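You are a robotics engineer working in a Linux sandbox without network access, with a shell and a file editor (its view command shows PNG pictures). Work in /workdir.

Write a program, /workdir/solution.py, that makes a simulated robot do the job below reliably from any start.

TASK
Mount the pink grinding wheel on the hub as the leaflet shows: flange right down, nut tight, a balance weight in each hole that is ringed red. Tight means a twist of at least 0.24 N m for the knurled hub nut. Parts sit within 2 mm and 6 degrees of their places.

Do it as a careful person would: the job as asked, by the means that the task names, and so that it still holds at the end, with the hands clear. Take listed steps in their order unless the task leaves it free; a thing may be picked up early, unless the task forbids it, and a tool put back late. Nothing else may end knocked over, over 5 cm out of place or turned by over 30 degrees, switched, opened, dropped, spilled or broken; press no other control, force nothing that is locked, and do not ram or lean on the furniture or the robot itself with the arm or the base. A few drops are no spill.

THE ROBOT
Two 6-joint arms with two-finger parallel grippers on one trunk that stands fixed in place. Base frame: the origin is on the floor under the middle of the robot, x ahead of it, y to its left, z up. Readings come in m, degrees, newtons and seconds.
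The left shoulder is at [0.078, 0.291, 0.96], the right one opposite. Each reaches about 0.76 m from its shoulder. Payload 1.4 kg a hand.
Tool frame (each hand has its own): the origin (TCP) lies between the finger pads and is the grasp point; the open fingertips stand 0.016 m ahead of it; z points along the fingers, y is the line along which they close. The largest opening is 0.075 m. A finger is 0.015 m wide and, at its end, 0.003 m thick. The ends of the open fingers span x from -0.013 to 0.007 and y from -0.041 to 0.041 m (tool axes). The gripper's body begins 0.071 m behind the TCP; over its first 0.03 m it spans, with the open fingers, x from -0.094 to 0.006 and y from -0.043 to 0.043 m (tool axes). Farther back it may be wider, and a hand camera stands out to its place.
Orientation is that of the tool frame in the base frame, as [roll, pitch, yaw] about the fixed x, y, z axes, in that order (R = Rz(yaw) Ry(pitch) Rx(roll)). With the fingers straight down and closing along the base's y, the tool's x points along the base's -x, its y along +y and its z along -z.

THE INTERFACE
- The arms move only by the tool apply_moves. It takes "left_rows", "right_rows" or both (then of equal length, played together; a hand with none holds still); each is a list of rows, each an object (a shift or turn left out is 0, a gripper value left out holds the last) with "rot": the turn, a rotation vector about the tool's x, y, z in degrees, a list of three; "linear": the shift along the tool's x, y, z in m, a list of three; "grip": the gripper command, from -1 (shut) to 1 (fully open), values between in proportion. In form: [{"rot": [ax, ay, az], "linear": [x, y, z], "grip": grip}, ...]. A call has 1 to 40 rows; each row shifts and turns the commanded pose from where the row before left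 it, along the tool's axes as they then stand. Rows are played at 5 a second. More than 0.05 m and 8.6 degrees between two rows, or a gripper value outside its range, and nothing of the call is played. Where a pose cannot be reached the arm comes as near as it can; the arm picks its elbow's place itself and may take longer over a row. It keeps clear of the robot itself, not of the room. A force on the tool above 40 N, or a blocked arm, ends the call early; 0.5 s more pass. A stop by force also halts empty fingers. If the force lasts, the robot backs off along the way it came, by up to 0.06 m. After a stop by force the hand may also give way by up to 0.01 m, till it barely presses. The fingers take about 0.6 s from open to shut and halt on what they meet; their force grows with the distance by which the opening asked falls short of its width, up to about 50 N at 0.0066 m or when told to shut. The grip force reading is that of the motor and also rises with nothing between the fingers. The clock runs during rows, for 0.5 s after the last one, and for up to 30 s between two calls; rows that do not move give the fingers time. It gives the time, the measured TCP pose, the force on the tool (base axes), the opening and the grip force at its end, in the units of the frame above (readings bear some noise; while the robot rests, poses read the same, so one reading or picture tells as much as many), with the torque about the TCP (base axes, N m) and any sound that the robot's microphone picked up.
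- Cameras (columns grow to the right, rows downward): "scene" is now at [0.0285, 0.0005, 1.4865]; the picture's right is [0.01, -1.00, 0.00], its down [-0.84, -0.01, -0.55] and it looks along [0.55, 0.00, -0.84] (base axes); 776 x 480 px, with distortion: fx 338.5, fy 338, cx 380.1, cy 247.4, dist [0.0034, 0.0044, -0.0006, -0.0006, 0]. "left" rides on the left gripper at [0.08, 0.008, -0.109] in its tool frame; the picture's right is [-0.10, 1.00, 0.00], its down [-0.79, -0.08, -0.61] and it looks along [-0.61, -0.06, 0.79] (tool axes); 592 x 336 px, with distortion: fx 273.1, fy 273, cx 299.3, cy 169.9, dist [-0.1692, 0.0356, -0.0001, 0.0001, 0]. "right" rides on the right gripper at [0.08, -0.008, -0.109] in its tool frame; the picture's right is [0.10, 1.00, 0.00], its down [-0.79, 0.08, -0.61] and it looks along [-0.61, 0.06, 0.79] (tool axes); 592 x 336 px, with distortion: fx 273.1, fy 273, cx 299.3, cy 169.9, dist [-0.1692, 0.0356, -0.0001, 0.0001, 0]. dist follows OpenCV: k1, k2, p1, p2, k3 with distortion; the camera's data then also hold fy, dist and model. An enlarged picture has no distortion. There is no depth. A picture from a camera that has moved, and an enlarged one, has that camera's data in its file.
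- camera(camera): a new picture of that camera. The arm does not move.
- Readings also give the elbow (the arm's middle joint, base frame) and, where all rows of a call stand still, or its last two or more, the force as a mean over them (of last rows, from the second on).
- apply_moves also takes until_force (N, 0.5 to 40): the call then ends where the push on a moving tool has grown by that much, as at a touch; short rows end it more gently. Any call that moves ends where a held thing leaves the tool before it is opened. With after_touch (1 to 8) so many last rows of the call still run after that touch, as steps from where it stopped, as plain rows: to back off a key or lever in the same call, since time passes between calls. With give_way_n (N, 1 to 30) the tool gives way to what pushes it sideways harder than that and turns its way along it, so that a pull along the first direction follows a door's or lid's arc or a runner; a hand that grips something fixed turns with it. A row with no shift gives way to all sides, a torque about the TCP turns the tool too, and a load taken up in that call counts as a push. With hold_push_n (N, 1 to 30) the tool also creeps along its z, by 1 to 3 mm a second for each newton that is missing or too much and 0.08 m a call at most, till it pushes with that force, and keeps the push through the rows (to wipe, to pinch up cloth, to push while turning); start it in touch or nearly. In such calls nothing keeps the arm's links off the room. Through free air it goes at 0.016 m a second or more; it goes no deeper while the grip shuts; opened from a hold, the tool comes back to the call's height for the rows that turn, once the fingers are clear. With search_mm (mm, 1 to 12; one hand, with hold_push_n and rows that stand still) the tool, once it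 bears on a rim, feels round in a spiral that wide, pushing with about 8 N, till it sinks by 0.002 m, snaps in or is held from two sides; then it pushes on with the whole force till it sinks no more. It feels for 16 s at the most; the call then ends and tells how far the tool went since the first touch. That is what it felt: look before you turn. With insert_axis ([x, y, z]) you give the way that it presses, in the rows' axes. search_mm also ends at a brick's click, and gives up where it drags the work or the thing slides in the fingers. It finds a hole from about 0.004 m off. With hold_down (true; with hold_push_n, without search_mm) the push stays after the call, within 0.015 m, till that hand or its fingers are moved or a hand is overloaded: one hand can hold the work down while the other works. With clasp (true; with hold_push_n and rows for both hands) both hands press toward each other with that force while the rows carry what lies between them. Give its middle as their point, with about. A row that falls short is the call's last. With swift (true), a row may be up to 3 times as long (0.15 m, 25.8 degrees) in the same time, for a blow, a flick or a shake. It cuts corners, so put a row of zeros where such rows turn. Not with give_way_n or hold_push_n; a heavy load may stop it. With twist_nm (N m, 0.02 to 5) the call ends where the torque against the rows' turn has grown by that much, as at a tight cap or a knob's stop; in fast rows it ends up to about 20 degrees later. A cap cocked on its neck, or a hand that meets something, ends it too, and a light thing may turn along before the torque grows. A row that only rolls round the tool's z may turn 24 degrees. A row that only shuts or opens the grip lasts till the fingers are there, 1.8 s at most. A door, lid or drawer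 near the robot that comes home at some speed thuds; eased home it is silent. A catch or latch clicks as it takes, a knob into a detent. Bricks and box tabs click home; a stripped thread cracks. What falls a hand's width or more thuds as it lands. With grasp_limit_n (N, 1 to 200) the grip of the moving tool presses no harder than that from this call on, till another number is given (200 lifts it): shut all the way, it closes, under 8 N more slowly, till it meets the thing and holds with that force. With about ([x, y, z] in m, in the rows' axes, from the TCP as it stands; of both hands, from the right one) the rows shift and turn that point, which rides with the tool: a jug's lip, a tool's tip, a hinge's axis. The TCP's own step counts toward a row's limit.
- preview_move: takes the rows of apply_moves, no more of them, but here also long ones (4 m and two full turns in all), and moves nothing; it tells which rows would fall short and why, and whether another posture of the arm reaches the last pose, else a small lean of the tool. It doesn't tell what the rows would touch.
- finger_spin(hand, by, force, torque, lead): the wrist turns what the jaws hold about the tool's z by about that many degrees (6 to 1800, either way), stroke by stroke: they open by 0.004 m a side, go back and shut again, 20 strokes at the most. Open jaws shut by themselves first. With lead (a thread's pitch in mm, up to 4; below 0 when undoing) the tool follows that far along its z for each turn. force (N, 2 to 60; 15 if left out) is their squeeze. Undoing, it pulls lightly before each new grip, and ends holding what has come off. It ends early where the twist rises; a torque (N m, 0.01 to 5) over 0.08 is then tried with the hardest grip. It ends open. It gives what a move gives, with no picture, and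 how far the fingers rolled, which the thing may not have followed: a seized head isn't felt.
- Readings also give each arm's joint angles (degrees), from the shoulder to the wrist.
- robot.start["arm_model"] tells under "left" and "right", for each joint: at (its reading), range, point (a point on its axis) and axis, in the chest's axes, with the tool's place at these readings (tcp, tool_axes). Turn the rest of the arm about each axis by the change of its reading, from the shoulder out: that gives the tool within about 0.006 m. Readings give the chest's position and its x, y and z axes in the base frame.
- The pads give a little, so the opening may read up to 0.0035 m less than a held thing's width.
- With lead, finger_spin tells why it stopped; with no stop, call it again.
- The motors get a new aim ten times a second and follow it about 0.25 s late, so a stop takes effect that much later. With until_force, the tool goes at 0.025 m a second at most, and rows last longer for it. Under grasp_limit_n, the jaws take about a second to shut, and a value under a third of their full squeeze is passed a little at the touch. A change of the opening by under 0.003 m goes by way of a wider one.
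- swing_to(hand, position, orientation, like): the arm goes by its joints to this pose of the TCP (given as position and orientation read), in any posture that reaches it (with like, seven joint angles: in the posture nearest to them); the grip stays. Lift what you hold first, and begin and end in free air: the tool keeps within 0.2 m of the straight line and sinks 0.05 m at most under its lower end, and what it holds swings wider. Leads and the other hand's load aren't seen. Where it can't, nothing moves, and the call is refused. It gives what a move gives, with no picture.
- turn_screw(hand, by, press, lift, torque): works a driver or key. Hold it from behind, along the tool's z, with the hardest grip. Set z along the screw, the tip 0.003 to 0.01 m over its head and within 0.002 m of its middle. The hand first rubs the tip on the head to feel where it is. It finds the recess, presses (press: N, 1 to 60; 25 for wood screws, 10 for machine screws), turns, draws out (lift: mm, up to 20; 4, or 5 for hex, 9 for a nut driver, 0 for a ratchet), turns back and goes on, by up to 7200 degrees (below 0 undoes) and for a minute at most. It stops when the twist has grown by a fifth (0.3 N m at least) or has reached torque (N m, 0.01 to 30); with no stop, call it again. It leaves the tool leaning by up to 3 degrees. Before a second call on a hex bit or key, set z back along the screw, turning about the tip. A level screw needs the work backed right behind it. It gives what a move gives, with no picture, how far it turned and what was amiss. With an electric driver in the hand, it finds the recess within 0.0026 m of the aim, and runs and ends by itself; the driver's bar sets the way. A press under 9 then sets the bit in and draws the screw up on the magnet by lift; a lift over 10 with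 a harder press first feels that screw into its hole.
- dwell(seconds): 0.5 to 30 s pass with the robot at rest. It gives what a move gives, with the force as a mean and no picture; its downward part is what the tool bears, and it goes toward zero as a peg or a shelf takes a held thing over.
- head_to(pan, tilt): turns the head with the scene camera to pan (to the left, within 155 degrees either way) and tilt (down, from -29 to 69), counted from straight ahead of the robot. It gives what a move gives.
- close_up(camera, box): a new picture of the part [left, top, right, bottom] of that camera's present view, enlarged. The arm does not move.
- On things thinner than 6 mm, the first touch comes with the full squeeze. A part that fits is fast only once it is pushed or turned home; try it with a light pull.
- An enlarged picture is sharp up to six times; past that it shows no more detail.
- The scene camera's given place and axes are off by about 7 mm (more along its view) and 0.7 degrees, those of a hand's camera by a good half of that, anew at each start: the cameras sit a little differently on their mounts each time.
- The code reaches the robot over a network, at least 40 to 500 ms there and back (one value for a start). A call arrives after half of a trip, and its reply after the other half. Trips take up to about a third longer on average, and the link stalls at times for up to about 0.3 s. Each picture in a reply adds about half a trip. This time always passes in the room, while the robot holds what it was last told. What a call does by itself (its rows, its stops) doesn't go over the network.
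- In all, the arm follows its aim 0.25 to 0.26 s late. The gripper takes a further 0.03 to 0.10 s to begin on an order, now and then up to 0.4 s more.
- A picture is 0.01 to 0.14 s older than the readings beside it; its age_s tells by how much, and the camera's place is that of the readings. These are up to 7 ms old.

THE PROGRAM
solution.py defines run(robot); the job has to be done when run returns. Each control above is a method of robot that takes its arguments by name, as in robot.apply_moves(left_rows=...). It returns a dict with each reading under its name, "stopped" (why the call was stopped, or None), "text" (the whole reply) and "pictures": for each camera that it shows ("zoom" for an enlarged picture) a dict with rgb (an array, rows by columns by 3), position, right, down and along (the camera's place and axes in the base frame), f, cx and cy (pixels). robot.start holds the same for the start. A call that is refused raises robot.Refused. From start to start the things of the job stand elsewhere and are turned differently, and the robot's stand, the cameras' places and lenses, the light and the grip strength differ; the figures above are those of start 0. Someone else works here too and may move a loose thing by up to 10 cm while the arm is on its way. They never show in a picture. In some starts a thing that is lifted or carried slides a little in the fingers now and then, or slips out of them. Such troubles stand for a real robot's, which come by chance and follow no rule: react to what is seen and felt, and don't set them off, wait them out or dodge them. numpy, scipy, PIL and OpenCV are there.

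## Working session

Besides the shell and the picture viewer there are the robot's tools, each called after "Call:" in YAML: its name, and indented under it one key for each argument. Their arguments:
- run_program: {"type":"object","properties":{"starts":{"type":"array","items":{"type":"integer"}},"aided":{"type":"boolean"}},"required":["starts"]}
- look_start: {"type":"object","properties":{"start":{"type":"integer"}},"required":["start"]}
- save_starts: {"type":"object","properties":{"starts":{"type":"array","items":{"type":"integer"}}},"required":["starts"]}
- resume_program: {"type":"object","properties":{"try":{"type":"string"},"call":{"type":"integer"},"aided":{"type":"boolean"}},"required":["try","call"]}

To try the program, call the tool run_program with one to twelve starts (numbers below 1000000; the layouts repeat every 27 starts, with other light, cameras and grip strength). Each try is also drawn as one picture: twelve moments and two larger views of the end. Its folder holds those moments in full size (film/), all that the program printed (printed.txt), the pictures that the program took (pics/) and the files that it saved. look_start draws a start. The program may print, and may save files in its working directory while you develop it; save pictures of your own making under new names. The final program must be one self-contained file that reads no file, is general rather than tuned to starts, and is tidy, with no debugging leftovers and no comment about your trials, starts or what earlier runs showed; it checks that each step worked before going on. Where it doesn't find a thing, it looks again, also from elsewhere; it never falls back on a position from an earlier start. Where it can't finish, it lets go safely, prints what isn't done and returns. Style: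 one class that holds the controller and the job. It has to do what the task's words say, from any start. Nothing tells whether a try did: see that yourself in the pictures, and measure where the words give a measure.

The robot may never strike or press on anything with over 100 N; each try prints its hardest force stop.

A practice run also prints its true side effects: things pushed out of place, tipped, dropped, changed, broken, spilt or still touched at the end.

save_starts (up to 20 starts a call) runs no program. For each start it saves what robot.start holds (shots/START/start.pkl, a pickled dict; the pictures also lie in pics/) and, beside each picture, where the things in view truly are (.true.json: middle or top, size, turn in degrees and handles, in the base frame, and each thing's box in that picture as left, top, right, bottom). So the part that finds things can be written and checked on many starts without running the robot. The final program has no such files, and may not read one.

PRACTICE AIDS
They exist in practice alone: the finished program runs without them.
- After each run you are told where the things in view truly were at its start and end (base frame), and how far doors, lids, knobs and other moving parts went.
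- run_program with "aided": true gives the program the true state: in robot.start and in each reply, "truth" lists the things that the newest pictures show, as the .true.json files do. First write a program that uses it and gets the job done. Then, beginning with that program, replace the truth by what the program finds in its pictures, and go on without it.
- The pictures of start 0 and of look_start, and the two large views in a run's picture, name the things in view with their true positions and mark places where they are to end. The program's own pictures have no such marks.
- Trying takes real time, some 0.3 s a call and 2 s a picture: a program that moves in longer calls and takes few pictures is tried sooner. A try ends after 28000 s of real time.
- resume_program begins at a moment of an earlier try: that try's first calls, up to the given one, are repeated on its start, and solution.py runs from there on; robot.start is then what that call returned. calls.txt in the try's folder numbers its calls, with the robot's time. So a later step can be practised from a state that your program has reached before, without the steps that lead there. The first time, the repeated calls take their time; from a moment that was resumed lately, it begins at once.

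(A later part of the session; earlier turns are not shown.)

View /tmp/m.png

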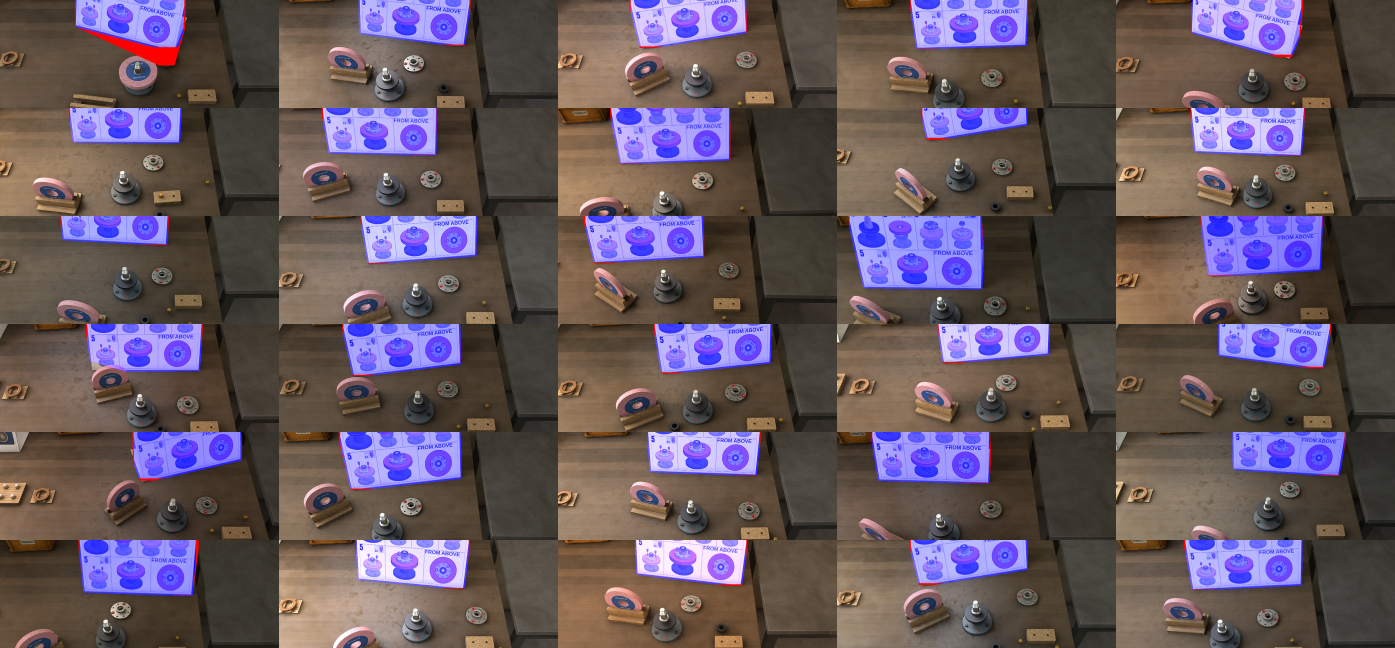

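```bash
cd /workdir && cat src/e_look.py
```

```text
    # ------------------------------------------------------------ looking

    def bodies(self, names, without=None):
        return [(self.shapes[name], self.poses[name]) for name in names if name != without]

    def zoom(self, arm, middle, radius):
        """Enlarged view of a ball around middle, by an arm's camera or (None) the scene's."""
        whole = dict(arm.lens, pose=self.tool(arm) @ arm.lens['pose']) if arm else self.scene
        size = np.array(whole['rgb'].shape[1::-1])
        depth = max((middle - whole['pose'][:3, 3]) @ whole['pose'][:3, 2], 0.05)
        half = size * np.clip(radius * whole['f'] / depth / size[1], 1 / 12, 0.48)
        centre = np.clip(project(whole, middle), half, size - half)
        box = np.r_[centre - half, centre + half].round().astype(int).tolist()
        picture = self.robot.close_up(camera=arm.name if arm else 'scene', box=box)
        view = dict(picture['pictures']['zoom'], pose=whole['pose'], arm=arm, depth=depth)
        view['fingers'] = np.zeros(view['rgb'].shape[:2], np.uint8)
        for hand in [arm] if arm else self.arms:
            for piece in hand_pieces(self.opening(hand))[:-2 if arm else None]:
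                view['fingers'] |= patch(view, project(view, carry(self.tool(hand), piece)))
        return view

    def zoom_on(self, arm, body, pose, span):
        points = carry(pose, part_points(body))
        middle = (points.min(0) + points.max(0)) / 2
        return self.zoom(arm, middle, norm(points - middle, axis=1).max() + span)

    def overview(self, pan):
        """Parks the arms and pictures the part of the bench that they can reach."""
        for arm in self.arms:
            self.park(arm)
        self.note(self.robot.head_to(pan=pan, tilt=55))
        self.scene = as_view(self.robot.camera(camera='scene')['pictures']['scene'])
        return self.zoom(None, np.array([0.5, 0.05, self.bench]), 0.3)

    @staticmethod
    def restings(name):
        """Poses in which a part may rest over a point of the bench, the usual ones first."""
        spins = turn('z', np.arange(0, 360, 12))
        propped = np.vstack(spins[:, None] @ turn('y', np.arange(12, 80, 12)))
        propped[:, 2, 3] = propped[:, 2, :3] @ (-0.0625, 0, 0.008)
        return dict(
            hub=[[turn('z', 180)]],
            wheel=[shift(z=0.074) @ spins[:15] @ turn('y', 90), [shift(z=0.008)], propped],
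            flange=[spins[:4], [shift(z=0.022) @ turn('x', 180)]],
            nut=[[np.eye(4)]],
            weight=[[np.eye(4)], spins @ shift(-0.014, 0, 0.006) @ turn('y', 90)])[kind(name)]

    def examine(self, name, view, pixel):
        """The pose of a part at a spot of a wide view; None unless it shows there clearly."""
        _, height, span = CUES[kind(name)]
        body, spot = self.shapes[name], on_level(view, pixel, self.bench + height)
        for radius, top in LEDGES[:len(self.mounted)] if kind(name) == 'weight' else ():
            raised = on_level(view, pixel, self.bench + top + height)
            if norm((raised - self.poses['hub'][:3, 3])[:2]) < radius:
                spot = raised
        close = self.zoom(view['arm'], spot, 1.9 * span)
        prior = belief((30, 30, 4) if span < 0.02 else 30, (1.5, 1.5, 30))
        stack, fits = self.bodies(['hub', *self.mounted] if self.mounted else []), []
        for restings in self.restings(name):
            guesses = [shift(*spot - (0, 0, height)) @ resting for resting in restings]
            cradled = name == 'wheel' and tilt(guesses[0]) > 80
            others = [(CRADLE, shift(*guesses[0][:3, 3]))] if cradled else stack
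            pose, matched, _ = locate([close], body, guesses, span, prior, others)
            if capsized(pose):    # so few edges are easily matched by chance
                matched *= 0.8
            elif body['mark']:
                pose = face_mark(close, body, pose)
                pose, matched, _ = refine([close], body, pose, upright(pose), prior, others)
            if kind(name) in PROOFS:
                colour, points, strength = PROOFS[kind(name)]
                shown = sample(tint(close, colour, 3), project(close, carry(pose, points)))
                matched *= np.clip(np.median(shown) / strength, 0, 1)
            fits.append((pose, matched))
            if matched > 0.7:
                break
        pose, matched = max(fits, key=lambda fit: fit[1])
        hidden = visible(close, carry(pose, part_points(body)), stack).mean() < 0.4
        if name == 'flange' and not capsized(pose):
            hidden = not boss_shows(close, pose, stack)
        return None if hidden or matched < MATCHED else pose

    def find(self, name, view):
        """Looks for a part among the blobs of its colours that nothing known explains."""
        places = on_level(view, np.indices(view['rgb'].shape[1::-1]).T, self.bench)[..., :2]
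        free = np.any([norm(places - arm.base[:2], axis=2) < 0.78 for arm in self.arms], 0)
        free &= view['fingers'] == 0
        if view['arm']:
            free &= norm(places - self.poses['hub'][:2, 3], axis=2) < 0.22
        else:
            free &= ~self.leaflet(view)
        for other, pose in self.poses.items():
            if kind(name) != 'weight' or kind(other) == 'weight':    # it may lie on the others
                free &= ~patch(view, project(view, carry(pose, part_points(self.shapes[other]))))
        for colour, radius in CUES[kind(name)][0].items():
            for pixel in spots(tint(view, colour) * free, radius * view['f'] / view['depth'], 5):
                pose = self.examine(name, view, pixel)
                if pose is not None:
                    self.poses[name] = pose
                    return True
        return False

    @staticmethod
    def leaflet(view):
        """Mask of the white card that stands behind the work."""
        grey = tint(view, (-1, 1, 0), 1.5)
        bright = cv2.morphologyEx(tint(view, (0, 1, 0)), cv2.MORPH_TOPHAT, np.ones((61, 61)))
        white = (grey > np.percentile(grey, 85) - 0.1) & (bright > 0.3)
        white[0] = True    # closes the outline where the picture cuts it
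        cards = regions(white, 31)
        return patch(view, cards[0]) if cards else np.zeros(white.shape, bool)

    def survey(self):
        """Finds the hub, how far the job has got, the loose parts and what else is in the way."""
        self.poses = {name: pose for name, pose in self.poses.items()
                      if name in ('hub', *self.mounted)}
        for self.pan in (self.pan, 20, -20, 0):    # the view that finds the hub sets the frame
            view = self.overview(self.pan)
            if 'hub' in self.poses or self.find('hub', view):
                break
        else:
            raise RuntimeError('the hub is nowhere to be seen')
        self.bench = self.poses['hub'][2, 3]
        self.take_stock()
        for name in PARTS:
            if name not in self.poses:
                self.find(name, view)
        self.note_clutter(view)

    def search(self, name):
        """Looks for a missing part farther to the sides, and behind the hub with each hand."""
        for side, arm in enumerate(self.arms):
            outward = np.array([0, np.sign(arm.base[1]), 0])
            behind = self.poses['hub'][:3, 3] + (0.05, 0, 0) + 0.05 * outward
            if self.find(name, self.zoom(None, behind + 0.3 * outward, 0.3)):
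                return
            azimuths, leans = np.mgrid[-90:91:10, 10:41:15].reshape(2, -1)
            poses = shift(*behind + 0.08 * outward + (0, 0, 0.17)) @ leaning(azimuths, leans)
            costs = self.awkwardness(None, poses, 0.075)[side]
            costs += (leans + azimuths * outward[1]) / 10
            self.grip(arm, 0.075)
            self.travel(arm, self.nearest_joints(arm, poses[costs.argmin()]))
            with suppress(RuntimeError):
                self.take_bearings(arm, 0.015)
            found = self.find(name, self.zoom(arm, behind, 0.12))
            self.park(arm)
            if found:
                return
        raise RuntimeError(f'the {name} is nowhere to be seen')

    def note_clutter(self, view):
        """Covers the leaflet, the block and the wheel's cradle with posts."""
        card = self.leaflet(view)
        foot = [(u, np.flatnonzero(card[:, u])[-1]) for u in np.flatnonzero(card.any(0))[::20]]
        self.clutter = [(x + 0.025 + height / 3, y, 0.03, self.bench + height + 0.04)
                        for x, y, _ in on_level(view, np.reshape(foot, (-1, 2)), self.bench)
                        for height in (0, 0.08, 0.16, 0.24)]
        wood = tint(view, WOOD, 2) - tint(dict(rgb=cv2.medianBlur(view['rgb'], 101)), WOOD)
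        for block in regions((wood - np.median(wood) > 0.26) & ~card, 21)[:4]:
            rim = on_level(view, block[::9], self.bench + 0.022)
            self.clutter += [(x, y, 0.004, z) for x, y, z in rim]
            for name in (self.poses.keys() - self.mounted) & {*PARTS[3:]}:    # may stand in it
                foot = on_level(view, project(view, self.poses[name][:3, 3]), self.bench + 0.015)
                if (ConvexHull(rim[:, :2]).equations @ (*foot[:2], 1)).max() < -0.008:
                    self.poses[name][:3, 3] = foot
        if 'wheel' in self.poses and tilt(self.poses['wheel']) > 80:
            line = carry(self.poses['wheel'], [(0, y, 0) for y in (-0.05, -0.017, 0.017, 0.05)])
            self.cradle = [(x, y, 0.028, self.bench + 0.044) for x, y, _ in line]
        self.clutter += self.cradle

    def take_stock(self):
        """Counts the next part as mounted if the scene camera shows it in its place."""
        if 'flange' in self.mounted:    # it may turn within its play
            self.poses['flange'] = self.inspect('flange')[0]
        for name in PARTS[len(self.mounted):][:1]:
            pose, down = self.inspect(name)
            if pose is not None:
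                self.poses[name] = pose
            self.threaded = down and name == 'nut'
            if down and (name != 'nut' or self.tight):
                self.mounted.append(name)
        if 'flange' in self.mounted and not self.ringed:
            self.find_rings()

    def inspect(self, name):
        """A part's pose on the hub (None if it isn't there), and whether it is down."""
        seat, body, top = self.seat(name), self.shapes[name], RIMS[kind(name)][0][0] / 1000
        others = self.bodies(['hub', *self.mounted], name)
        guesses, degrees = [shift(z=top / 2) @ seat], 0.2
        if name in ('wheel', 'flange') and name not in self.mounted:    # these can jam askew
            spins, degrees = turn('z', np.arange(0, 360, 60)), 10
            guesses += list(guesses[0] @ spins @ turn('x', 12) @ inv(spins))
        view = self.zoom_on(None, body, guesses[0], top / 3)
        spread = degrees, degrees, 3
        pose, _, _ = locate([view], body, guesses, top / 2, belief(10, spread), others)
        ray = (pose - view['pose'])[:3, 3]
        pose = shift(*ray * ((seat - pose)[:2, 3] @ ray[:2]) / (ray[:2] @ ray[:2])) @ pose
        pose, matched, _ = refine([view], body, pose, pose, belief((0.05, 2, 5), spread), others)
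        _, aside, height = (pose - seat)[:3, 3] * 1000
        there = matched > 0.55 and abs(aside) < 1.5 + 150 * top
        if name in self.mounted or there and -4 < height < DEPTHS[kind(name)][2] and tilt(pose) < 3:
            rest = shift(z=height / 1000 * (name == 'nut' and not self.tight))
            return seat @ rest @ turn('z', heading(inv(seat) @ pose)), True
        if body['mark']:
            pose = face_mark(view, body, pose, 3)
        return pose if there and height > 0 else None, False

    def find_rings(self):
        """Notes which holes of the mounted flange are ringed red."""
        pose = self.poses['flange']
        circle = carry(turn('z', np.arange(0, 360, 20)), [(5.2, 0, 10)])[:, 0]
        reds = redness(self.zoom_on(None, self.shapes['flange'], pose, 0.005), pose,
                       [circle + (x, y, 0) for x, y in FLANGE_HOLES])
        order = np.argsort(reds)
        if reds[order[-2]] < reds[order[-3]] + 0.1:
            raise RuntimeError('the red rings do not show')
        self.ringed = [FLANGE_HOLES[i] for i in order[-2:]]

    def calibrate(self, arm):
        """Learns from the fingers where the camera sits, and from the hub where the arm is."""
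        self.grip(arm, 0.075)
        hub, body = self.poses['hub'], self.shapes['hub']
        azimuths, leans = np.meshgrid(np.arange(-90, 91, 5), (20, 30, 40))
        poses = shift(*hub[:3, 3] + (0, 0, 0.06)) @ leaning(azimuths, leans) @ shift(0.03, 0, -0.17)
        for roll in (-30, 30, 0, -50, 50):
            options = self.joints_for(arm, poses).reshape(-1, 6)
            ease = np.minimum(margin(options), 15) - np.nan_to_num(abs(options[:, 5] - roll))
            self.travel(arm, options[ease.argmax()])
            if not arm.sightings and not self.find_fingers(arm):
                continue
            wrist = self.tool(arm) @ inv(HAND)
            errors = [0] if arm.sightings else [-12, -6, 0, 6, 12]
            guesses = [wrist @ turn('x', x) @ turn('y', y) @ inv(wrist) @ hub
                       for x in errors for y in errors]
            for view_span, span in ((0.04 + max(errors) / 300, 0.03), (0.005, 0.005)):
                view = self.zoom_on(arm, body, np.mean(guesses, 0), view_span)
                seen, matched, _ = locate([view], body, guesses, span, belief(30, 6))
                guesses = [face_mark(view, body, seen)]
            dot, *beside = redness(view, seen, carry(turn('z', [0, -14, 14]), [(40, 0, 12.4)]))
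            if matched > 0.6 and dot > max(beside) + 0.15:    # the wheel may hide the dot
                self.reconcile(arm, seen, hub)
            if len(arm.sightings) == 2:
                break
        self.park(arm)
        if not arm.sightings:
            raise RuntimeError(f'the {arm.name} camera does not find the hub')

    def find_fingers(self, arm):
        tool = self.tool(arm)
        view = self.zoom(arm, carry(tool, (-0.01, 0, -0.01)), 0.036)
        view.pop('fingers')
        seen, matched, _ = locate([view], finger_shape(self.opening(arm)), [tool], 0.025,
                                  belief(10, 0.1))
        if matched > MATCHED:
            arm.lens['pose'] = inv(seen) @ view['pose']
        return matched > MATCHED

    def reconcile(self, arm, seen, known):
        """Fits the arm's joint zeros and place to all its sightings of things known."""
        arm.sightings.append((self.joints(arm), inv(self.tool(arm)) @ seen, known))
        scale = 1 / np.r_[[0.002] * 3, np.radians([0.6] * 3)]

        def misfit(x):
            return np.concatenate([x[:3] / 0.4, x[3:6] / 3, x[6:] / 0.012] + [
                gap(shift(*x[6:]) @ forward(arm, joints + x[:6]) @ relative, pose) * scale
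                for joints, relative, pose in arm.sightings])

        best = least_squares(misfit, np.zeros(9)).x
        arm.zero = best[:6]
        arm.offset = arm.stand = shift(*best[6:])
```

```bash
cd /workdir && cat src/d_class.py src/f_plan.py
```

```text
# ---------------------------------------------------------------- the job

PARTS = ('wheel', 'flange', 'nut', 'first weight', 'second weight')
# The blobs that betray a part: their colours and radii, their height, and how far off its axis.
CUES = dict(hub=({BLUE: 0.05}, 0.02, 0.05), wheel=({BLUE: 0.035}, 0.074, 0.05),
            flange=({RED: 0.006, STEEL: 0.03}, 0.01, 0.04), nut=({BLUE: 0.015}, 0.012, 0.015),
            weight=({YELLOW: 0.007}, 0.015, 0.012))
# Colour that tells a part from things of like outline, where on it that shows, and how strongly.
PROOFS = dict(wheel=(RED, [(0.05, 0, 0), (0, 0.05, 0), (-0.05, 0, 0), (0, -0.05, 0)], 0.2),
              weight=(YELLOW, [(0, 0, 0.015)], 0.7))
CRADLE = shape([(0, [(70, -74), (70, -30)])])    # from the middle of the wheel standing in it
LEDGES = [(0.068, 0.078), (0.038, 0.088)]    # radius and top of the mounted wheel and flange
BENCH_HEIGHT = 0.75    # where the search for the hub begins
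MATCHED = 0.45    # least share of a shape's edges that counts as seeing it
GLIMPSED = 0.35    # the same for a part at the fingers, which the arm may half hide

# By part: the height of its origin above the bench when mounted, and its weight.
SEATS = dict(wheel=0.07, flange=0.078, nut=0.1, weight=0.081)
WEIGHTS = dict(wheel=4.2, flange=4.1, nut=0.6, weight=0.2)
# The width that is gripped, and the openings that go round it and that let go of it.
# 'ring' is a wheel that has fallen over: it is gripped between its bore and its rim.
# 'disc' is a flange that has fallen upside down: it is pinched at its rim.
WIDTHS = dict(wheel=0.016, ring=0.049, flange=0.033, disc=0.012, nut=0.031, weight=0.012)
OPENINGS = dict(wheel=0.044, ring=0.068, flange=0.05, disc=0.03, nut=0.048, weight=0.034)
RELEASES = dict(wheel=0.044, ring=0.055, flange=0.046, disc=0.055, nut=0.044, weight=0.02)
# The rims that a part passes on its way down: how far above its seat it meets each,
# how far towards the flat it keeps there, and how well it has to be lined up (millimetres).
RIMS = dict(wheel=[(55.3, 0, 2), (15.5, 0, 0.6)], flange=[(39.3, 1.2, 0.8), (21, 0.3, 0.6)],
            nut=[(17.3, 0, 0.5)], weight=[(7, 0, 0.45)])
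PAST = 2.3    # below a rim, where its chamfer ends
# Heights above the seat: where the hand aims, where it may let go, and where a part counts as on.
DEPTHS = dict(wheel=(6, 10, 4), flange=(-4, 2, 2.3), nut=(5, 10.5, 12), weight=(-3, 4, 2.5))
TWIST = 0.38    # newton metres, safely above the 0.24 that count as tight
IDLE_TWIST = 0.15    # about what the joints' friction alone makes the torque read
MOST_TURNS = 12
STRAINED, UNSAFE = 50, 300    # costs of a plan
MOST_TRIES = 8    # for each part


def kind(name):
    return name.split()[-1]


def grasps(manner, lying=False):
    """Tool poses in a part's frame, by turn about the part and by lean; the cost of each lean."""
    turns = turn('z', np.arange(0, 360, 2.5 if manner == 'wheel' else 7.5)[:, None])
    if manner == 'ring':
        leans, sides = np.tile(np.arange(15, 56, 5), 2), np.repeat([-0.0375, 0.0375], 9)
        pads = [shift(0, side, 0.0045) for side in sides]
        return turns @ pads @ leaning(0, leans) @ shift(0.002, 0, -0.01), ((leans - 25) / 15) ** 2
    if manner == 'wheel':
        leans = np.arange(-45, 46, 7.5)
        rim = (turns @ shift(-0.044) @ turn('z', leans) @ turn('y', 90) @ turn('z', 90)
               @ shift(0.002, 0, -0.0165))
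        return np.vstack([rim, turn('x', 180) @ rim]), (leans / 40) ** 2
    leans = np.arange(-50, 101, 5.0)
    cos, sin = np.cos(np.radians(leans)), np.abs(np.sin(np.radians(leans)))
    # The fingertips' corners keep above the part's foot, and off the bench under a lying part.
    heights = dict(flange=12, nut=3.5, weight=10.5 - lying)[manner] + 6.5 * cos + 7 * sin
    backs = lying * np.sign(leans) * (4.5 - 6.5 * sin - 7 * np.abs(cos))
    pads = [shift(back / 1000, 0, height / 1000) for back, height in zip(backs, heights)]
    blind = np.exp((leans - 50) / 2) * (manner != 'flange')    # the camera sees the holes edge on
    return (turns @ pads @ leaning(0, leans) @ shift(0.002, 0, -0.01),
            ((leans - 15) / 20) ** 2 + blind)


class WheelMounter:
    """Controller and job. A step that fails raises RuntimeError and is tried afresh."""

    def __init__(self, robot):
        self.robot = robot
        self.troubles = RuntimeError, ValueError, cv2.error, robot.Refused
        self.arms = [self.describe(name) for name in ('left', 'right')]
        self.note(robot.start)
        for arm in self.arms:
            arm.command = inverse(arm, arm.reading)
            arm.lens = as_view(robot.start['pictures'][arm.name], arm.reading)
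        self.scene = as_view(robot.start['pictures']['scene'])
        self.pan = 0
        self.shapes = {name: SHAPES[kind(name)] for name in ('hub', *PARTS)}
        self.poses = {}
        self.mounted = []
        self.ringed = []
        self.threaded = self.tight = False    # the nut
        self.jams = dict(wheel=0, flange=0)
        self.bench = BENCH_HEIGHT
        self.cradle = []
        self.clutter = []

    def describe(self, name):
        start = self.robot.start
        points = np.add(start['arm_model'][name]['point'], start['chest position'])
        return SimpleNamespace(
            name=name, base=np.r_[points[0, :2], points[1, 2]],
            zero=np.zeros(6), stand=np.eye(4), sightings=[],    # true pose against readings
            offset=np.eye(4),    # stand, as corrected by the latest look
            bias=np.zeros(6), friction=np.array([0.45, 1.3, 0.9, 1.4, 1.2, 1.05]),    # in degrees
            doubt=np.tile(np.eye(2) * 0.1, (6, 1, 1)),    # covariance of bias and friction
            kick=np.zeros((2, 6)),    # learnt extra for a tap, backwards and forwards
            engaged=False,    # whether the fingers have gone round a part and not yet backed out
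            origin=None,    # offset, hold and the part's pose when it was picked up
            manner=None,    # how the part is gripped: as its kind is, or as a ring
            held=None, hold=np.eye(4))    # the part in the hand, and its pose in the tool frame

    # ------------------------------------------------------------ moving

    def note(self, reply):
        self.state = reply
        for arm in self.arms:
            arm.reading = shift(*reply[arm.name + '_position'])
            angles = reply[arm.name + '_orientation']
            arm.reading[:3, :3] = Rotation.from_euler('xyz', angles, degrees=True).as_matrix()

    @staticmethod
    def joints(arm):
        motors = inverse(arm, arm.reading)
        return motors - BACKLASH * np.tanh((arm.command - motors) / 0.15)

    def opening(self, arm):
        return self.state[arm.name + '_grip_width']

    def tool(self, arm, joints=None):
        """Where the tool truly is, now or at the given joint readings."""
        joints = self.joints(arm) if joints is None else joints
        return arm.offset @ forward(arm, joints + arm.zero)

    @staticmethod
    def joints_for(arm, pose):
        return inverse(arm, inv(arm.offset) @ pose) - arm.zero

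    @staticmethod
    def sag(arm, joints, push=0):
        """How far the command must lie off the joints to hold them there, pushing down so hard."""
        load = (WEIGHTS[kind(arm.held)] if arm.held else 0) - push
        return arm.bias + load * np.degrees(jacobian(arm, joints, arm.hold)[2]) * SOFTNESS

    @staticmethod
    def lag(arm, joints):
        """How far friction keeps moving joints behind; the shoulder's grows with the reach."""
        return arm.friction * (1, max(50 + joints[1], 40) / 80, 1, 1, 1, 1)

    def nearest_joints(self, arm, pose):
        """Joint angles for a pose; at the arm's limits, its position counts before its turn."""
        def misfit(joints):
            return np.r_[gap(self.tool(arm, joints) @ arm.hold, goal) * (50, 50, 50, 1, 1, 0.5),
                         100 * min(pedestal_gap(arm, joints) - 0.012, 0)]

        sag, spare = self.sag(arm, self.joints(arm)), arm.friction + 1
        low, high = LOWEST - sag + spare, HIGHEST - sag - spare
        exact, goal = self.joints_for(arm, pose), pose @ arm.hold
        start = np.clip(self.joints(arm) if np.isnan(exact).any() else exact, low, high)
        return least_squares(misfit, start, bounds=(low, high)).x

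    def play(self, arm, commands, **options):
        """Sends one row for each of the commanded joint angles; gives why it stopped, if it did."""
        commands = np.vstack([arm.command, commands])
        # A call that ends far from its command counts as blocked, so friction bears part of a load.
        commands[-1, 1:4] += max(-self.sag(arm, commands[-1])[1:4].sum() - 8, 0) / 3
        commands[1:] = np.clip(commands[1:], LOWEST + 0.5, HIGHEST - 0.5)
        poses = forward(arm, commands)
        steps = [gap(np.eye(4), inv(a) @ b) for a, b in zip(poses, poses[1:])]
        rows = [dict(linear=step[:3].tolist(), rot=np.degrees(step[3:]).tolist()) for step in steps]
        if any(norm(row['linear']) > 0.049 or norm(row['rot']) > 8.5 for row in rows):
            options['swift'] = True
        for first in range(0, len(rows), 40):
            options[arm.name + '_rows'] = rows[first:first + 40]
            self.note(self.robot.apply_moves(**options))
            fell_short = 'out of reach' in self.state['text']
            stopped = self.state['stopped'] or ('out of reach' if fell_short else None)
            if stopped:
                break
        arm.command = commands[-1]
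        lost = arm.held and self.opening(arm) < 0.004 and self.unload(arm)
        if stopped:
            self.take_command(arm)
        if lost:
            raise RuntimeError(f'the {lost} slipped out of the fingers')
        return stopped

    def take_command(self, arm):
        """After a stop, makes the commanded pose a known one again."""
        joints = self.joints(arm)
        arm.command = np.clip(joints + self.sag(arm, joints), LOWEST + 0.5, HIGHEST - 0.5)
        pose = forward(arm, arm.command)
        angles = Rotation.from_matrix(pose[:3, :3]).as_euler('xyz', degrees=True)
        with suppress(self.robot.Refused):
            self.note(self.robot.swing_to(hand=arm.name, position=pose[:3, 3].tolist(),
                                          orientation=angles.tolist(),
                                          like=self.state[arm.name + '_joint angles']))

    @staticmethod
    def pace(arm, commands, speed):
        """Rows that run the command through the given joint angles at an even pace."""
        commands = np.vstack([arm.command, commands])
        fine = np.vstack([np.linspace(a, b, 12) for a, b in zip(commands, commands[1:])])
        poses = forward(arm, fine)
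        steps = np.array([gap(a, b) for a, b in zip(poses, poses[1:])])
        way = np.maximum(norm(steps[:, :3], axis=1) / 0.035, norm(steps[:, 3:], axis=1) / 0.13)
        way = np.r_[0, np.cumsum(np.maximum(way, np.abs(np.diff(fine, axis=0)).max(1) / 9))]
        marks = np.linspace(0, way[-1], int(way[-1] / speed) + 3)[1:]
        return list(np.transpose([np.interp(marks, way, joint) for joint in fine.T]))

    def lead(self, arm, path):
        """Commands that keep ahead of a path by what friction holds back, and the last ways."""
        commands, ways = [], np.zeros(6)
        for a, b in zip(path, path[1:]):
            ways = np.where(np.abs(b - a) > 0.1, np.sign(b - a), ways)
            commands += [at + self.sag(arm, at) + self.lag(arm, at) * ways for at in (a, b)]
        return commands, ways

    def follow(self, arm, path, speed=1.0):
        """Takes the joints along a path through free air and leaves them at ease."""
        path = np.vstack([self.joints(arm), path])
        for share in (1, 0.4):
            commands, ways = self.lead(arm, path)
            rows = self.pace(arm, commands, speed * share)
            stopped = self.play(arm, rows + rows[-1:] * 2 + [path[-1] + self.sag(arm, path[-1])])
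            if not stopped or np.abs(path[-1] - self.joints(arm)).max() < 3:
                return self.learn(arm, path, ways, rows[-1])
            distances = norm(path - self.joints(arm), axis=1)
            leg = (distances[:-1] + distances[1:] - norm(np.diff(path, axis=0), axis=1)).argmin()
            path = np.vstack([self.joints(arm), path[leg + 1:]])
        raise RuntimeError(f'the {arm.name} arm was {stopped}')

    def learn(self, arm, path, ways, command):
        """Updates bias and friction from how far the joints stayed behind at the end of a path."""
        joints = self.joints(arm)
        lag = self.lag(arm, joints) * ways
        change = min(0.01 + 0.001 * np.ptp(path, axis=0).sum(), 0.08)
        arm.doubt += np.diag([1 if arm.held else 0.2, 0.1]) * change
        surprises = np.clip(command - joints - self.sag(arm, joints) - lag, -1, 1)
        for j in np.flatnonzero(ways):
            row, surprise = np.array([1, lag[j] / arm.friction[j]]), surprises[j]
            if ((joints[j] - path[:, j]) * ways[j]).max() < 0.3:    # it never broke loose
                surprise = ways[j] * max(surprise * ways[j] - 0.3, 0)
            gain = arm.doubt[j] @ row / (row @ arm.doubt[j] @ row + 0.2)
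            arm.bias[j] = np.clip(arm.bias[j] + gain[0] * surprise, -2, 2)
            arm.friction[j] = np.clip(arm.friction[j] + gain[1] * surprise, 0.2, 2.5)
            arm.doubt[j] -= np.outer(gain, row @ arm.doubt[j])

    def tap(self, arm, step):
        """Moves stuck joints by a fraction of a degree with one short pulse of the command."""
        before, ways = self.joints(arm), np.sign(step)
        side = np.int32(step > 0), np.arange(6)
        rest = before + self.sag(arm, before)
        pulse = ways * (1.4 * self.lag(arm, before) + arm.kick[side]) + 2.2 * step
        parts = [pulse * group for group in np.repeat(np.eye(2), 3, 1)]    # the wrist goes last
        rows = [rest + on * part for part in parts if part.any() for on in (1, 0, 0)]
        self.play(arm, [rest] + rows, swift=True)
        missed = (step - self.joints(arm) + before) * ways
        stuck = missed > 0.8 * np.abs(step)
        arm.kick[side] = np.clip(arm.kick[side] + np.clip(1.2 * missed + 0.15 * stuck, -0.4, 0.4),
                                 -1, 2.5)

    def settle(self, arm, goal, across, upward=1.5, angle=2.0, look=None):
        """Brings the held part, or else the tool, within these millimetres and degrees of goal."""
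        scale = np.sqrt(belief((across, across, upward), angle))
        if arm.held:    # what counts is where a dip will take it
            scale[:2, 2] = self.dip_step(arm, 1000 / across)[1][:2]
        learnt = arm.bias.copy(), arm.friction.copy(), arm.kick.copy()
        first = inv(arm.offset) @ goal
        for count in range(20):
            if look:
                look()
            if norm((inv(arm.offset) @ goal - first)[:3, 3]) > 0.025:
                raise RuntimeError(f'the work moves away from the {arm.name} hand')
            joints, weighting = self.joints(arm), scale / max(1, count / 10)
            error = weighting @ gap(self.tool(arm) @ arm.hold, goal)
            slopes = weighting @ jacobian(arm, joints + arm.zero, arm.hold)
            step = self.easiest_step(slopes, error, joints + self.sag(arm, joints), arm.friction)
            if np.abs(error).max() < 1 or not step.any():
                break
            if np.abs(step).max() > 1.2:
                self.follow(arm, joints + step * (np.abs(step) > 0.4), 0.4)
            else:
                self.tap(arm, step)
        else:    # a hand that rests on something tells nothing about its joints
            arm.bias, arm.friction, arm.kick = learnt
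        if np.abs(error[:3]).max() > 4:
            raise RuntimeError(f'the {arm.name} hand does not get into place')

    @staticmethod
    def easiest_step(slopes, error, joints, lag):
        """The joint step that cancels an error with the fewest and the finest joints."""
        options = []
        for used in np.ndindex(*[2] * 6):
            part = slopes * used
            step = np.linalg.solve(part.T @ part + np.eye(6) * 0.05, part.T @ error)
            scatter = norm(part, axis=0) * (ROUGHNESS + 0.15 * np.minimum(np.abs(step), 1))
            command = joints + step + np.sign(step) * (lag + 0.5)
            if not ((command > HIGHEST) & (step > 0) | (command < LOWEST) & (step < 0)).any():
                left = np.abs(error - part @ step)
                cost = np.hypot(norm(left), norm(scatter)) + 4 * max(left.max() - 1, 0)
                options.append((cost, step))
        return min(options, key=lambda option: option[0])[1]

    def line(self, arm, pose):
        """Joint angles along the straight line from the tool to a pose."""
        start = self.tool(arm)
        step = gap(start, pose)
        shares = np.linspace(0, 1, int(norm(step[:3]) / 0.04) + 2)[1:]
        return [self.nearest_joints(arm, moved(start, step * share)) for share in shares]

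    def straight(self, arm, pose):
        self.follow(arm, self.line(arm, pose), 0.4)

    def dip_step(self, arm, depth):
        """The shoulder's turn that lowers the held part by depth, and the shift that it gives."""
        slope = jacobian(arm, self.joints(arm) + arm.zero, arm.hold)[:3, 1]
        return -depth / slope[2], -depth * slope / slope[2]

    def dip(self, arm, depth):
        """Lowers or lifts by the shoulder alone, so that friction keeps the other joints put."""
        joints, command = self.joints(arm), arm.command.copy()
        command[1] = (joints + self.sag(arm, joints) + np.sign(depth) * self.lag(arm, joints))[1]
        command[1] += self.dip_step(arm, depth)[0]
        self.play(arm, self.pace(arm, command, 0.1) + [command])

    def work_in(self, arm, goal, push=0):
        """Presses the held part towards a pose, wiggling the joints so that nothing sticks."""
        start, end = self.joints(arm), self.nearest_joints(arm, goal @ inv(arm.hold))
        rows = np.arange(1, 31)[:, None]
        wiggle = np.sin(2 * np.pi * (rows / (5, 1, 7.5, 6, 6, 5) + (0, 0.25, 0, 0, 0.25, 0.25)))
        fading = np.clip(np.minimum(rows, 30 - rows) / 4, 0, 1)
        self.play(arm, start + (end - start) * np.minimum(rows / 18, 1) + self.sag(arm, end, push)
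                  + 1.3 * self.lag(arm, end) * wiggle * fading)

    def ease(self, arm):
        """Takes all push off the arm where it stands."""
        joints = self.joints(arm)
        self.play(arm, self.pace(arm, joints + self.sag(arm, joints), 0.3))

    def room(self, arm, joints, opening, without, doubt=0):
        """How far the arm and its load stay from all things but one, at each set of joint angles.

        With doubt, points count as that much closer for each metre from the fingers' ends.
        """
        def slack(points):
            return doubt * np.clip(norm(points, axis=-1) - 0.04, 0, 0.08)

        tools, hand = self.tool(arm, joints), hand_points(opening)
        if arm.held:
            hand = np.vstack([hand, carry(arm.hold, part_points(self.shapes[arm.held]))])
        posts, spikes = [(0, 0, 9, self.bench), PEDESTAL, *self.clutter], []
        for name in self.poses.keys() - {without}:
            posts += posts_of(self.shapes[name], self.poses[name])
            if name not in ('wheel', 'flange'):    # slim enough to get between the hand's points
                spikes += list(carry(self.poses[name], part_points(self.shapes[name])[-24::4]))
        spikes = carry(inv(tools), np.reshape(spikes, (-1, 3)))
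        forearm = carry(arm.offset @ forearm_end(arm, joints + arm.zero), FOREARM_POINTS)
        return np.min([clearance(carry(tools, hand), posts, slack(hand)),
                       clearance(forearm, posts, 0.045),
                       (hand_distance(spikes, opening) - slack(spikes)).min(-1, initial=1)], 0)

    def travel(self, arm, goal):
        """Goes to joint angles by the lowest way that keeps hand and load clear of things."""
        start, raises = self.joints(arm), np.array(list(np.ndindex(6, 6)))
        paths = np.array([[start, start + RAISE * a, goal + RAISE * b, goal] for a, b in raises])
        fine = np.hstack([np.linspace(paths[:, i], paths[:, i + 1], count, axis=1)
                          for i, count in enumerate((5, 30, 5))])
        room = self.room(arm, fine, self.opening(arm), arm.held)
        wanted = np.minimum(room[0, 0] + 0.001 * norm(fine - start, axis=2),
                            room[0, -1] + 0.001 * norm(fine - goal, axis=2))
        best = (1000 * (np.minimum(wanted, 0.04) - room).max(1) + raises.sum(1)).argmin()
        self.follow(arm, paths[best][[False, *(raises[best] > 0), True]], 0.7 if arm.held else 1)

    def park(self, arm):
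        aside = np.array([np.sign(arm.base[1]) * 50, -5, 85, 80, 0, 0])
        if np.abs(self.joints(arm) - aside).max() > 8:
            self.travel(arm, aside)
        self.take_command(arm)    # a stop of the other arm resets this one's command too
        arm.offset = arm.stand

    def grip(self, arm, opening, force=200):
        """Sets the opening; at zero the fingers shut with at most that force."""
        rows = [dict(grip=min(opening / 0.0375 - 1, 1)), {}]
        self.note(self.robot.apply_moves(**{arm.name + '_rows': rows}, grasp_limit_n=force))

    # ------------------------------------------------------------ planning

    def awkwardness(self, name, poses, opening, rise=0.05):
        """For each arm, the cost of working at tool poses: near joint limits or other things."""
        stations = np.array([poses, poses @ shift(z=-0.035), shift(z=rise) @ poses])
        costs = np.zeros((len(self.arms), *poses.shape[:-2]))
        for arm, cost in zip(self.arms, costs):
            joints = self.joints_for(arm, stations)
            spare = np.fmin(margin(joints).min(0), 500 * pedestal_gap(arm, joints[0]) - 2)
            cost += np.exp((8 - spare) / 3.5)
            near = spare > -15
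            if near.any():
                room = self.room(arm, joints[:, near], opening, name, 0.15).min(0)
                stretch = np.exp((45 - joints[0, near, 2]) / 8)
                cost[near] += (np.exp((0.004 - room) / 0.002) + stretch
                               + ((joints[0, near, 4:] / (70, 120)) ** 2).sum(1))
        return costs

    def plan(self, name, manner):
        """Cheapest way to carry a part: cost, manner, arm, grasp, and the part's pose at the end.

        Only the flange has to end at a given turn. It, or a weight that has fallen over, may be
        set down on the way for a new grip.
        """
        start = self.poses[name]
        lying = manner == 'weight' and tilt(start) > 45
        options, lean_costs = grasps(manner, lying)
        seats, cants = shift(z=0.037 * (manner == 'ring')) @ self.seat(name) @ options, [0]
        if manner == 'wheel':
            cants = [0, -5, 5]    # the play in its cradle extends the reach
            # Unless it hangs straight down it swivels; held aslant it leaves room under the hand.
            lean_costs = lean_costs + (norm((start @ options - start)[..., :2, 3], axis=2)
                                       * (tilt(start) > 45) / 0.012) ** 2
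            seats = seats @ turn('x', 3 * seats[..., 2, 1])
            seats[..., 2, 3] += 0.009
        taking = np.min([self.awkwardness(name, start @ options @ turn('x', cant), OPENINGS[manner])
                         + abs(cant) for cant in cants], 0)
        giving = self.awkwardness(name, seats, RELEASES[manner]) + lean_costs
        ways = [(seats, giving, turns, 0)
                for turns in range(1 if name == 'flange' else len(options))]
        onward = giving.min(1, keepdims=True) if lying else giving
        for spot in self.free_spots(name) if lying or name == 'flange' else ():
            for resting in self.restings(name)[1][::3] if lying else [np.eye(4)]:
                stops = spot @ resting @ options
                stopping = self.awkwardness(name, stops, OPENINGS[kind(name)])
                ways += [(stops, stopping + lean_costs * (not lying), turns,
                          10 + (np.roll(stopping, -turns, 1) + onward).min())
                         for turns in range(1 if lying else len(options))]
        totals = np.array([taking + np.roll(costs, -turns, 1) + rest
                           for _, costs, turns, rest in ways])
        way, arm, i, j = np.unravel_index(totals.argmin(), totals.shape)
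        tools, _, turns, _ = ways[way]
        end = np.roll(tools, -turns, 0)[i, j] @ inv(options[i, j])
        return totals.min(), manner, self.arms[arm], options[i, j], end

    def pair_weights(self):
        """Pairs the two weights with the two holes in the easier way."""
        weights = self.poses.keys() & PARTS[3:]
        pairings, costs = (self.ringed, self.ringed[::-1]), []
        for self.ringed in pairings:
            costs.append(sum(self.plan(name, 'weight')[0] for name in weights))
        self.ringed = pairings[np.argmin(costs)]

    def space(self, name, places):
        """How far each place on the bench lies from all things but one."""
        parts = [posts_of(body, pose) for body, pose in self.bodies(self.poses, name)]
        posts = np.array(sum(parts, self.clutter))
        return (norm(places[:, None, :2] - posts[:, :2], axis=2) - posts[:, 2]).min(1)

    def plan_slide(self):
        """Best way to draw the flange nearer, fingertips in its bore: cost, arm and tool poses."""
        pose, ways = upright(self.poses['flange']), []
        azimuths, leans, rolls = np.mgrid[0:360:10, 20:56:5, -90:91:45].reshape(3, -1)
        hooks = (pose @ shift(z=0.021) @ leaning(azimuths, leans) @ turn('z', rolls)
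                 @ shift(0.002, 0, -0.012))
        hooking, grips = self.awkwardness('flange', hooks, 0, 0.02), pose @ grasps('flange')[0]
        for step in 0.06 * turn('z', np.arange(0, 360, 20))[:, :3, 0]:
            spaces = self.space('flange', pose[:3, 3] + np.linspace(0, step, 4))
            costs = (hooking + self.awkwardness('flange', shift(*step) @ hooks, 0, 0.02)
                     + self.awkwardness('flange', shift(*step) @ grips, OPENINGS['flange']).min()
                     + UNSAFE * (spaces.min() < min(spaces[0], 0.045)))
            side, i = np.unravel_index(costs.argmin(), costs.shape)
            tools = [shift(z=0.012), np.eye(4), shift(*step)] @ hooks[i]
            ways.append((costs.min(), self.arms[side], tools))
        return min(ways, key=lambda way: way[0])

    def plan_turning(self):
        """Best way to turn the flange right side up: cost, arm, grasp, hold and pose at the end."""
        turns, slopes = np.mgrid[0:360:10, 25:46:5].reshape(2, -1)
        rims = turn('z', turns) @ shift(-0.038, 0, 0.01) @ turn('y', -slopes) @ shift(z=-0.014)
        tipped = turn('z', turns) @ shift(0.038) @ turn('y', slopes) @ shift(-0.038)
        ends, ways = np.vstack([spot @ tipped for spot in self.free_spots('flange')]), []
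        for pinch in leaning(0, 90) @ turn('z', [-90, 90]) @ shift(0.002, 0, -0.005):
            grips, hold = rims @ pinch, inv(shift(-0.038, 0, 0.005) @ pinch)
            taking = self.awkwardness('flange', self.poses['flange'] @ grips, OPENINGS['disc'])
            giving = self.awkwardness('flange', ends @ inv(hold), RELEASES['disc'])
            giving += 20 * (1 - ends[:, 2, 2])    # the flatter, the softer it lands
            ways += [(take.min() + give.min(), arm, grips[take.argmin()], hold, ends[give.argmin()])
                     for arm, take, give in zip(self.arms, taking, giving)]
        return min(ways, key=lambda way: way[0])

    def free_spots(self, name):
        """Places around the hub, in easy reach, where the scene camera shows plain bench."""
        grid = np.mgrid[-1:1:21j, -1:1:21j, :1].reshape(3, -1).T
        disc = grid[norm(grid, axis=1) < 1]
        places = self.poses['hub'][:3, 3] + 0.25 * disc
        pixels = project(self.scene, places[:, None] + 0.055 * disc)
        plain = np.all([np.ptp(sample(tint(self.scene, mix), pixels), axis=1) < most
                        for mix, most in (((1, 0, 0), 0.45), (BLUE, 0.2))], 0)
        space = self.space(name, places)
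        reach = np.max([norm(places - arm.base, axis=1) for arm in self.arms], 0)
        order = np.argsort(0.1 * reach - np.minimum(space, 0.075))
        places = places[order][(plain & (space > 0.05))[order]]
        for _ in range(5):
            if len(places):
                yield shift(*places[0])
                places = places[norm(places - places[0], axis=1) > 0.08]

    def seat(self, name):
        if kind(name) == 'weight':
            x, y = np.divide(self.ringed[PARTS.index(name) - 3], 1000)
            return self.poses['flange'] @ shift(x, y, SEATS['weight'] - SEATS['flange'])
        return self.poses['hub'] @ shift(z=SEATS[name])
```

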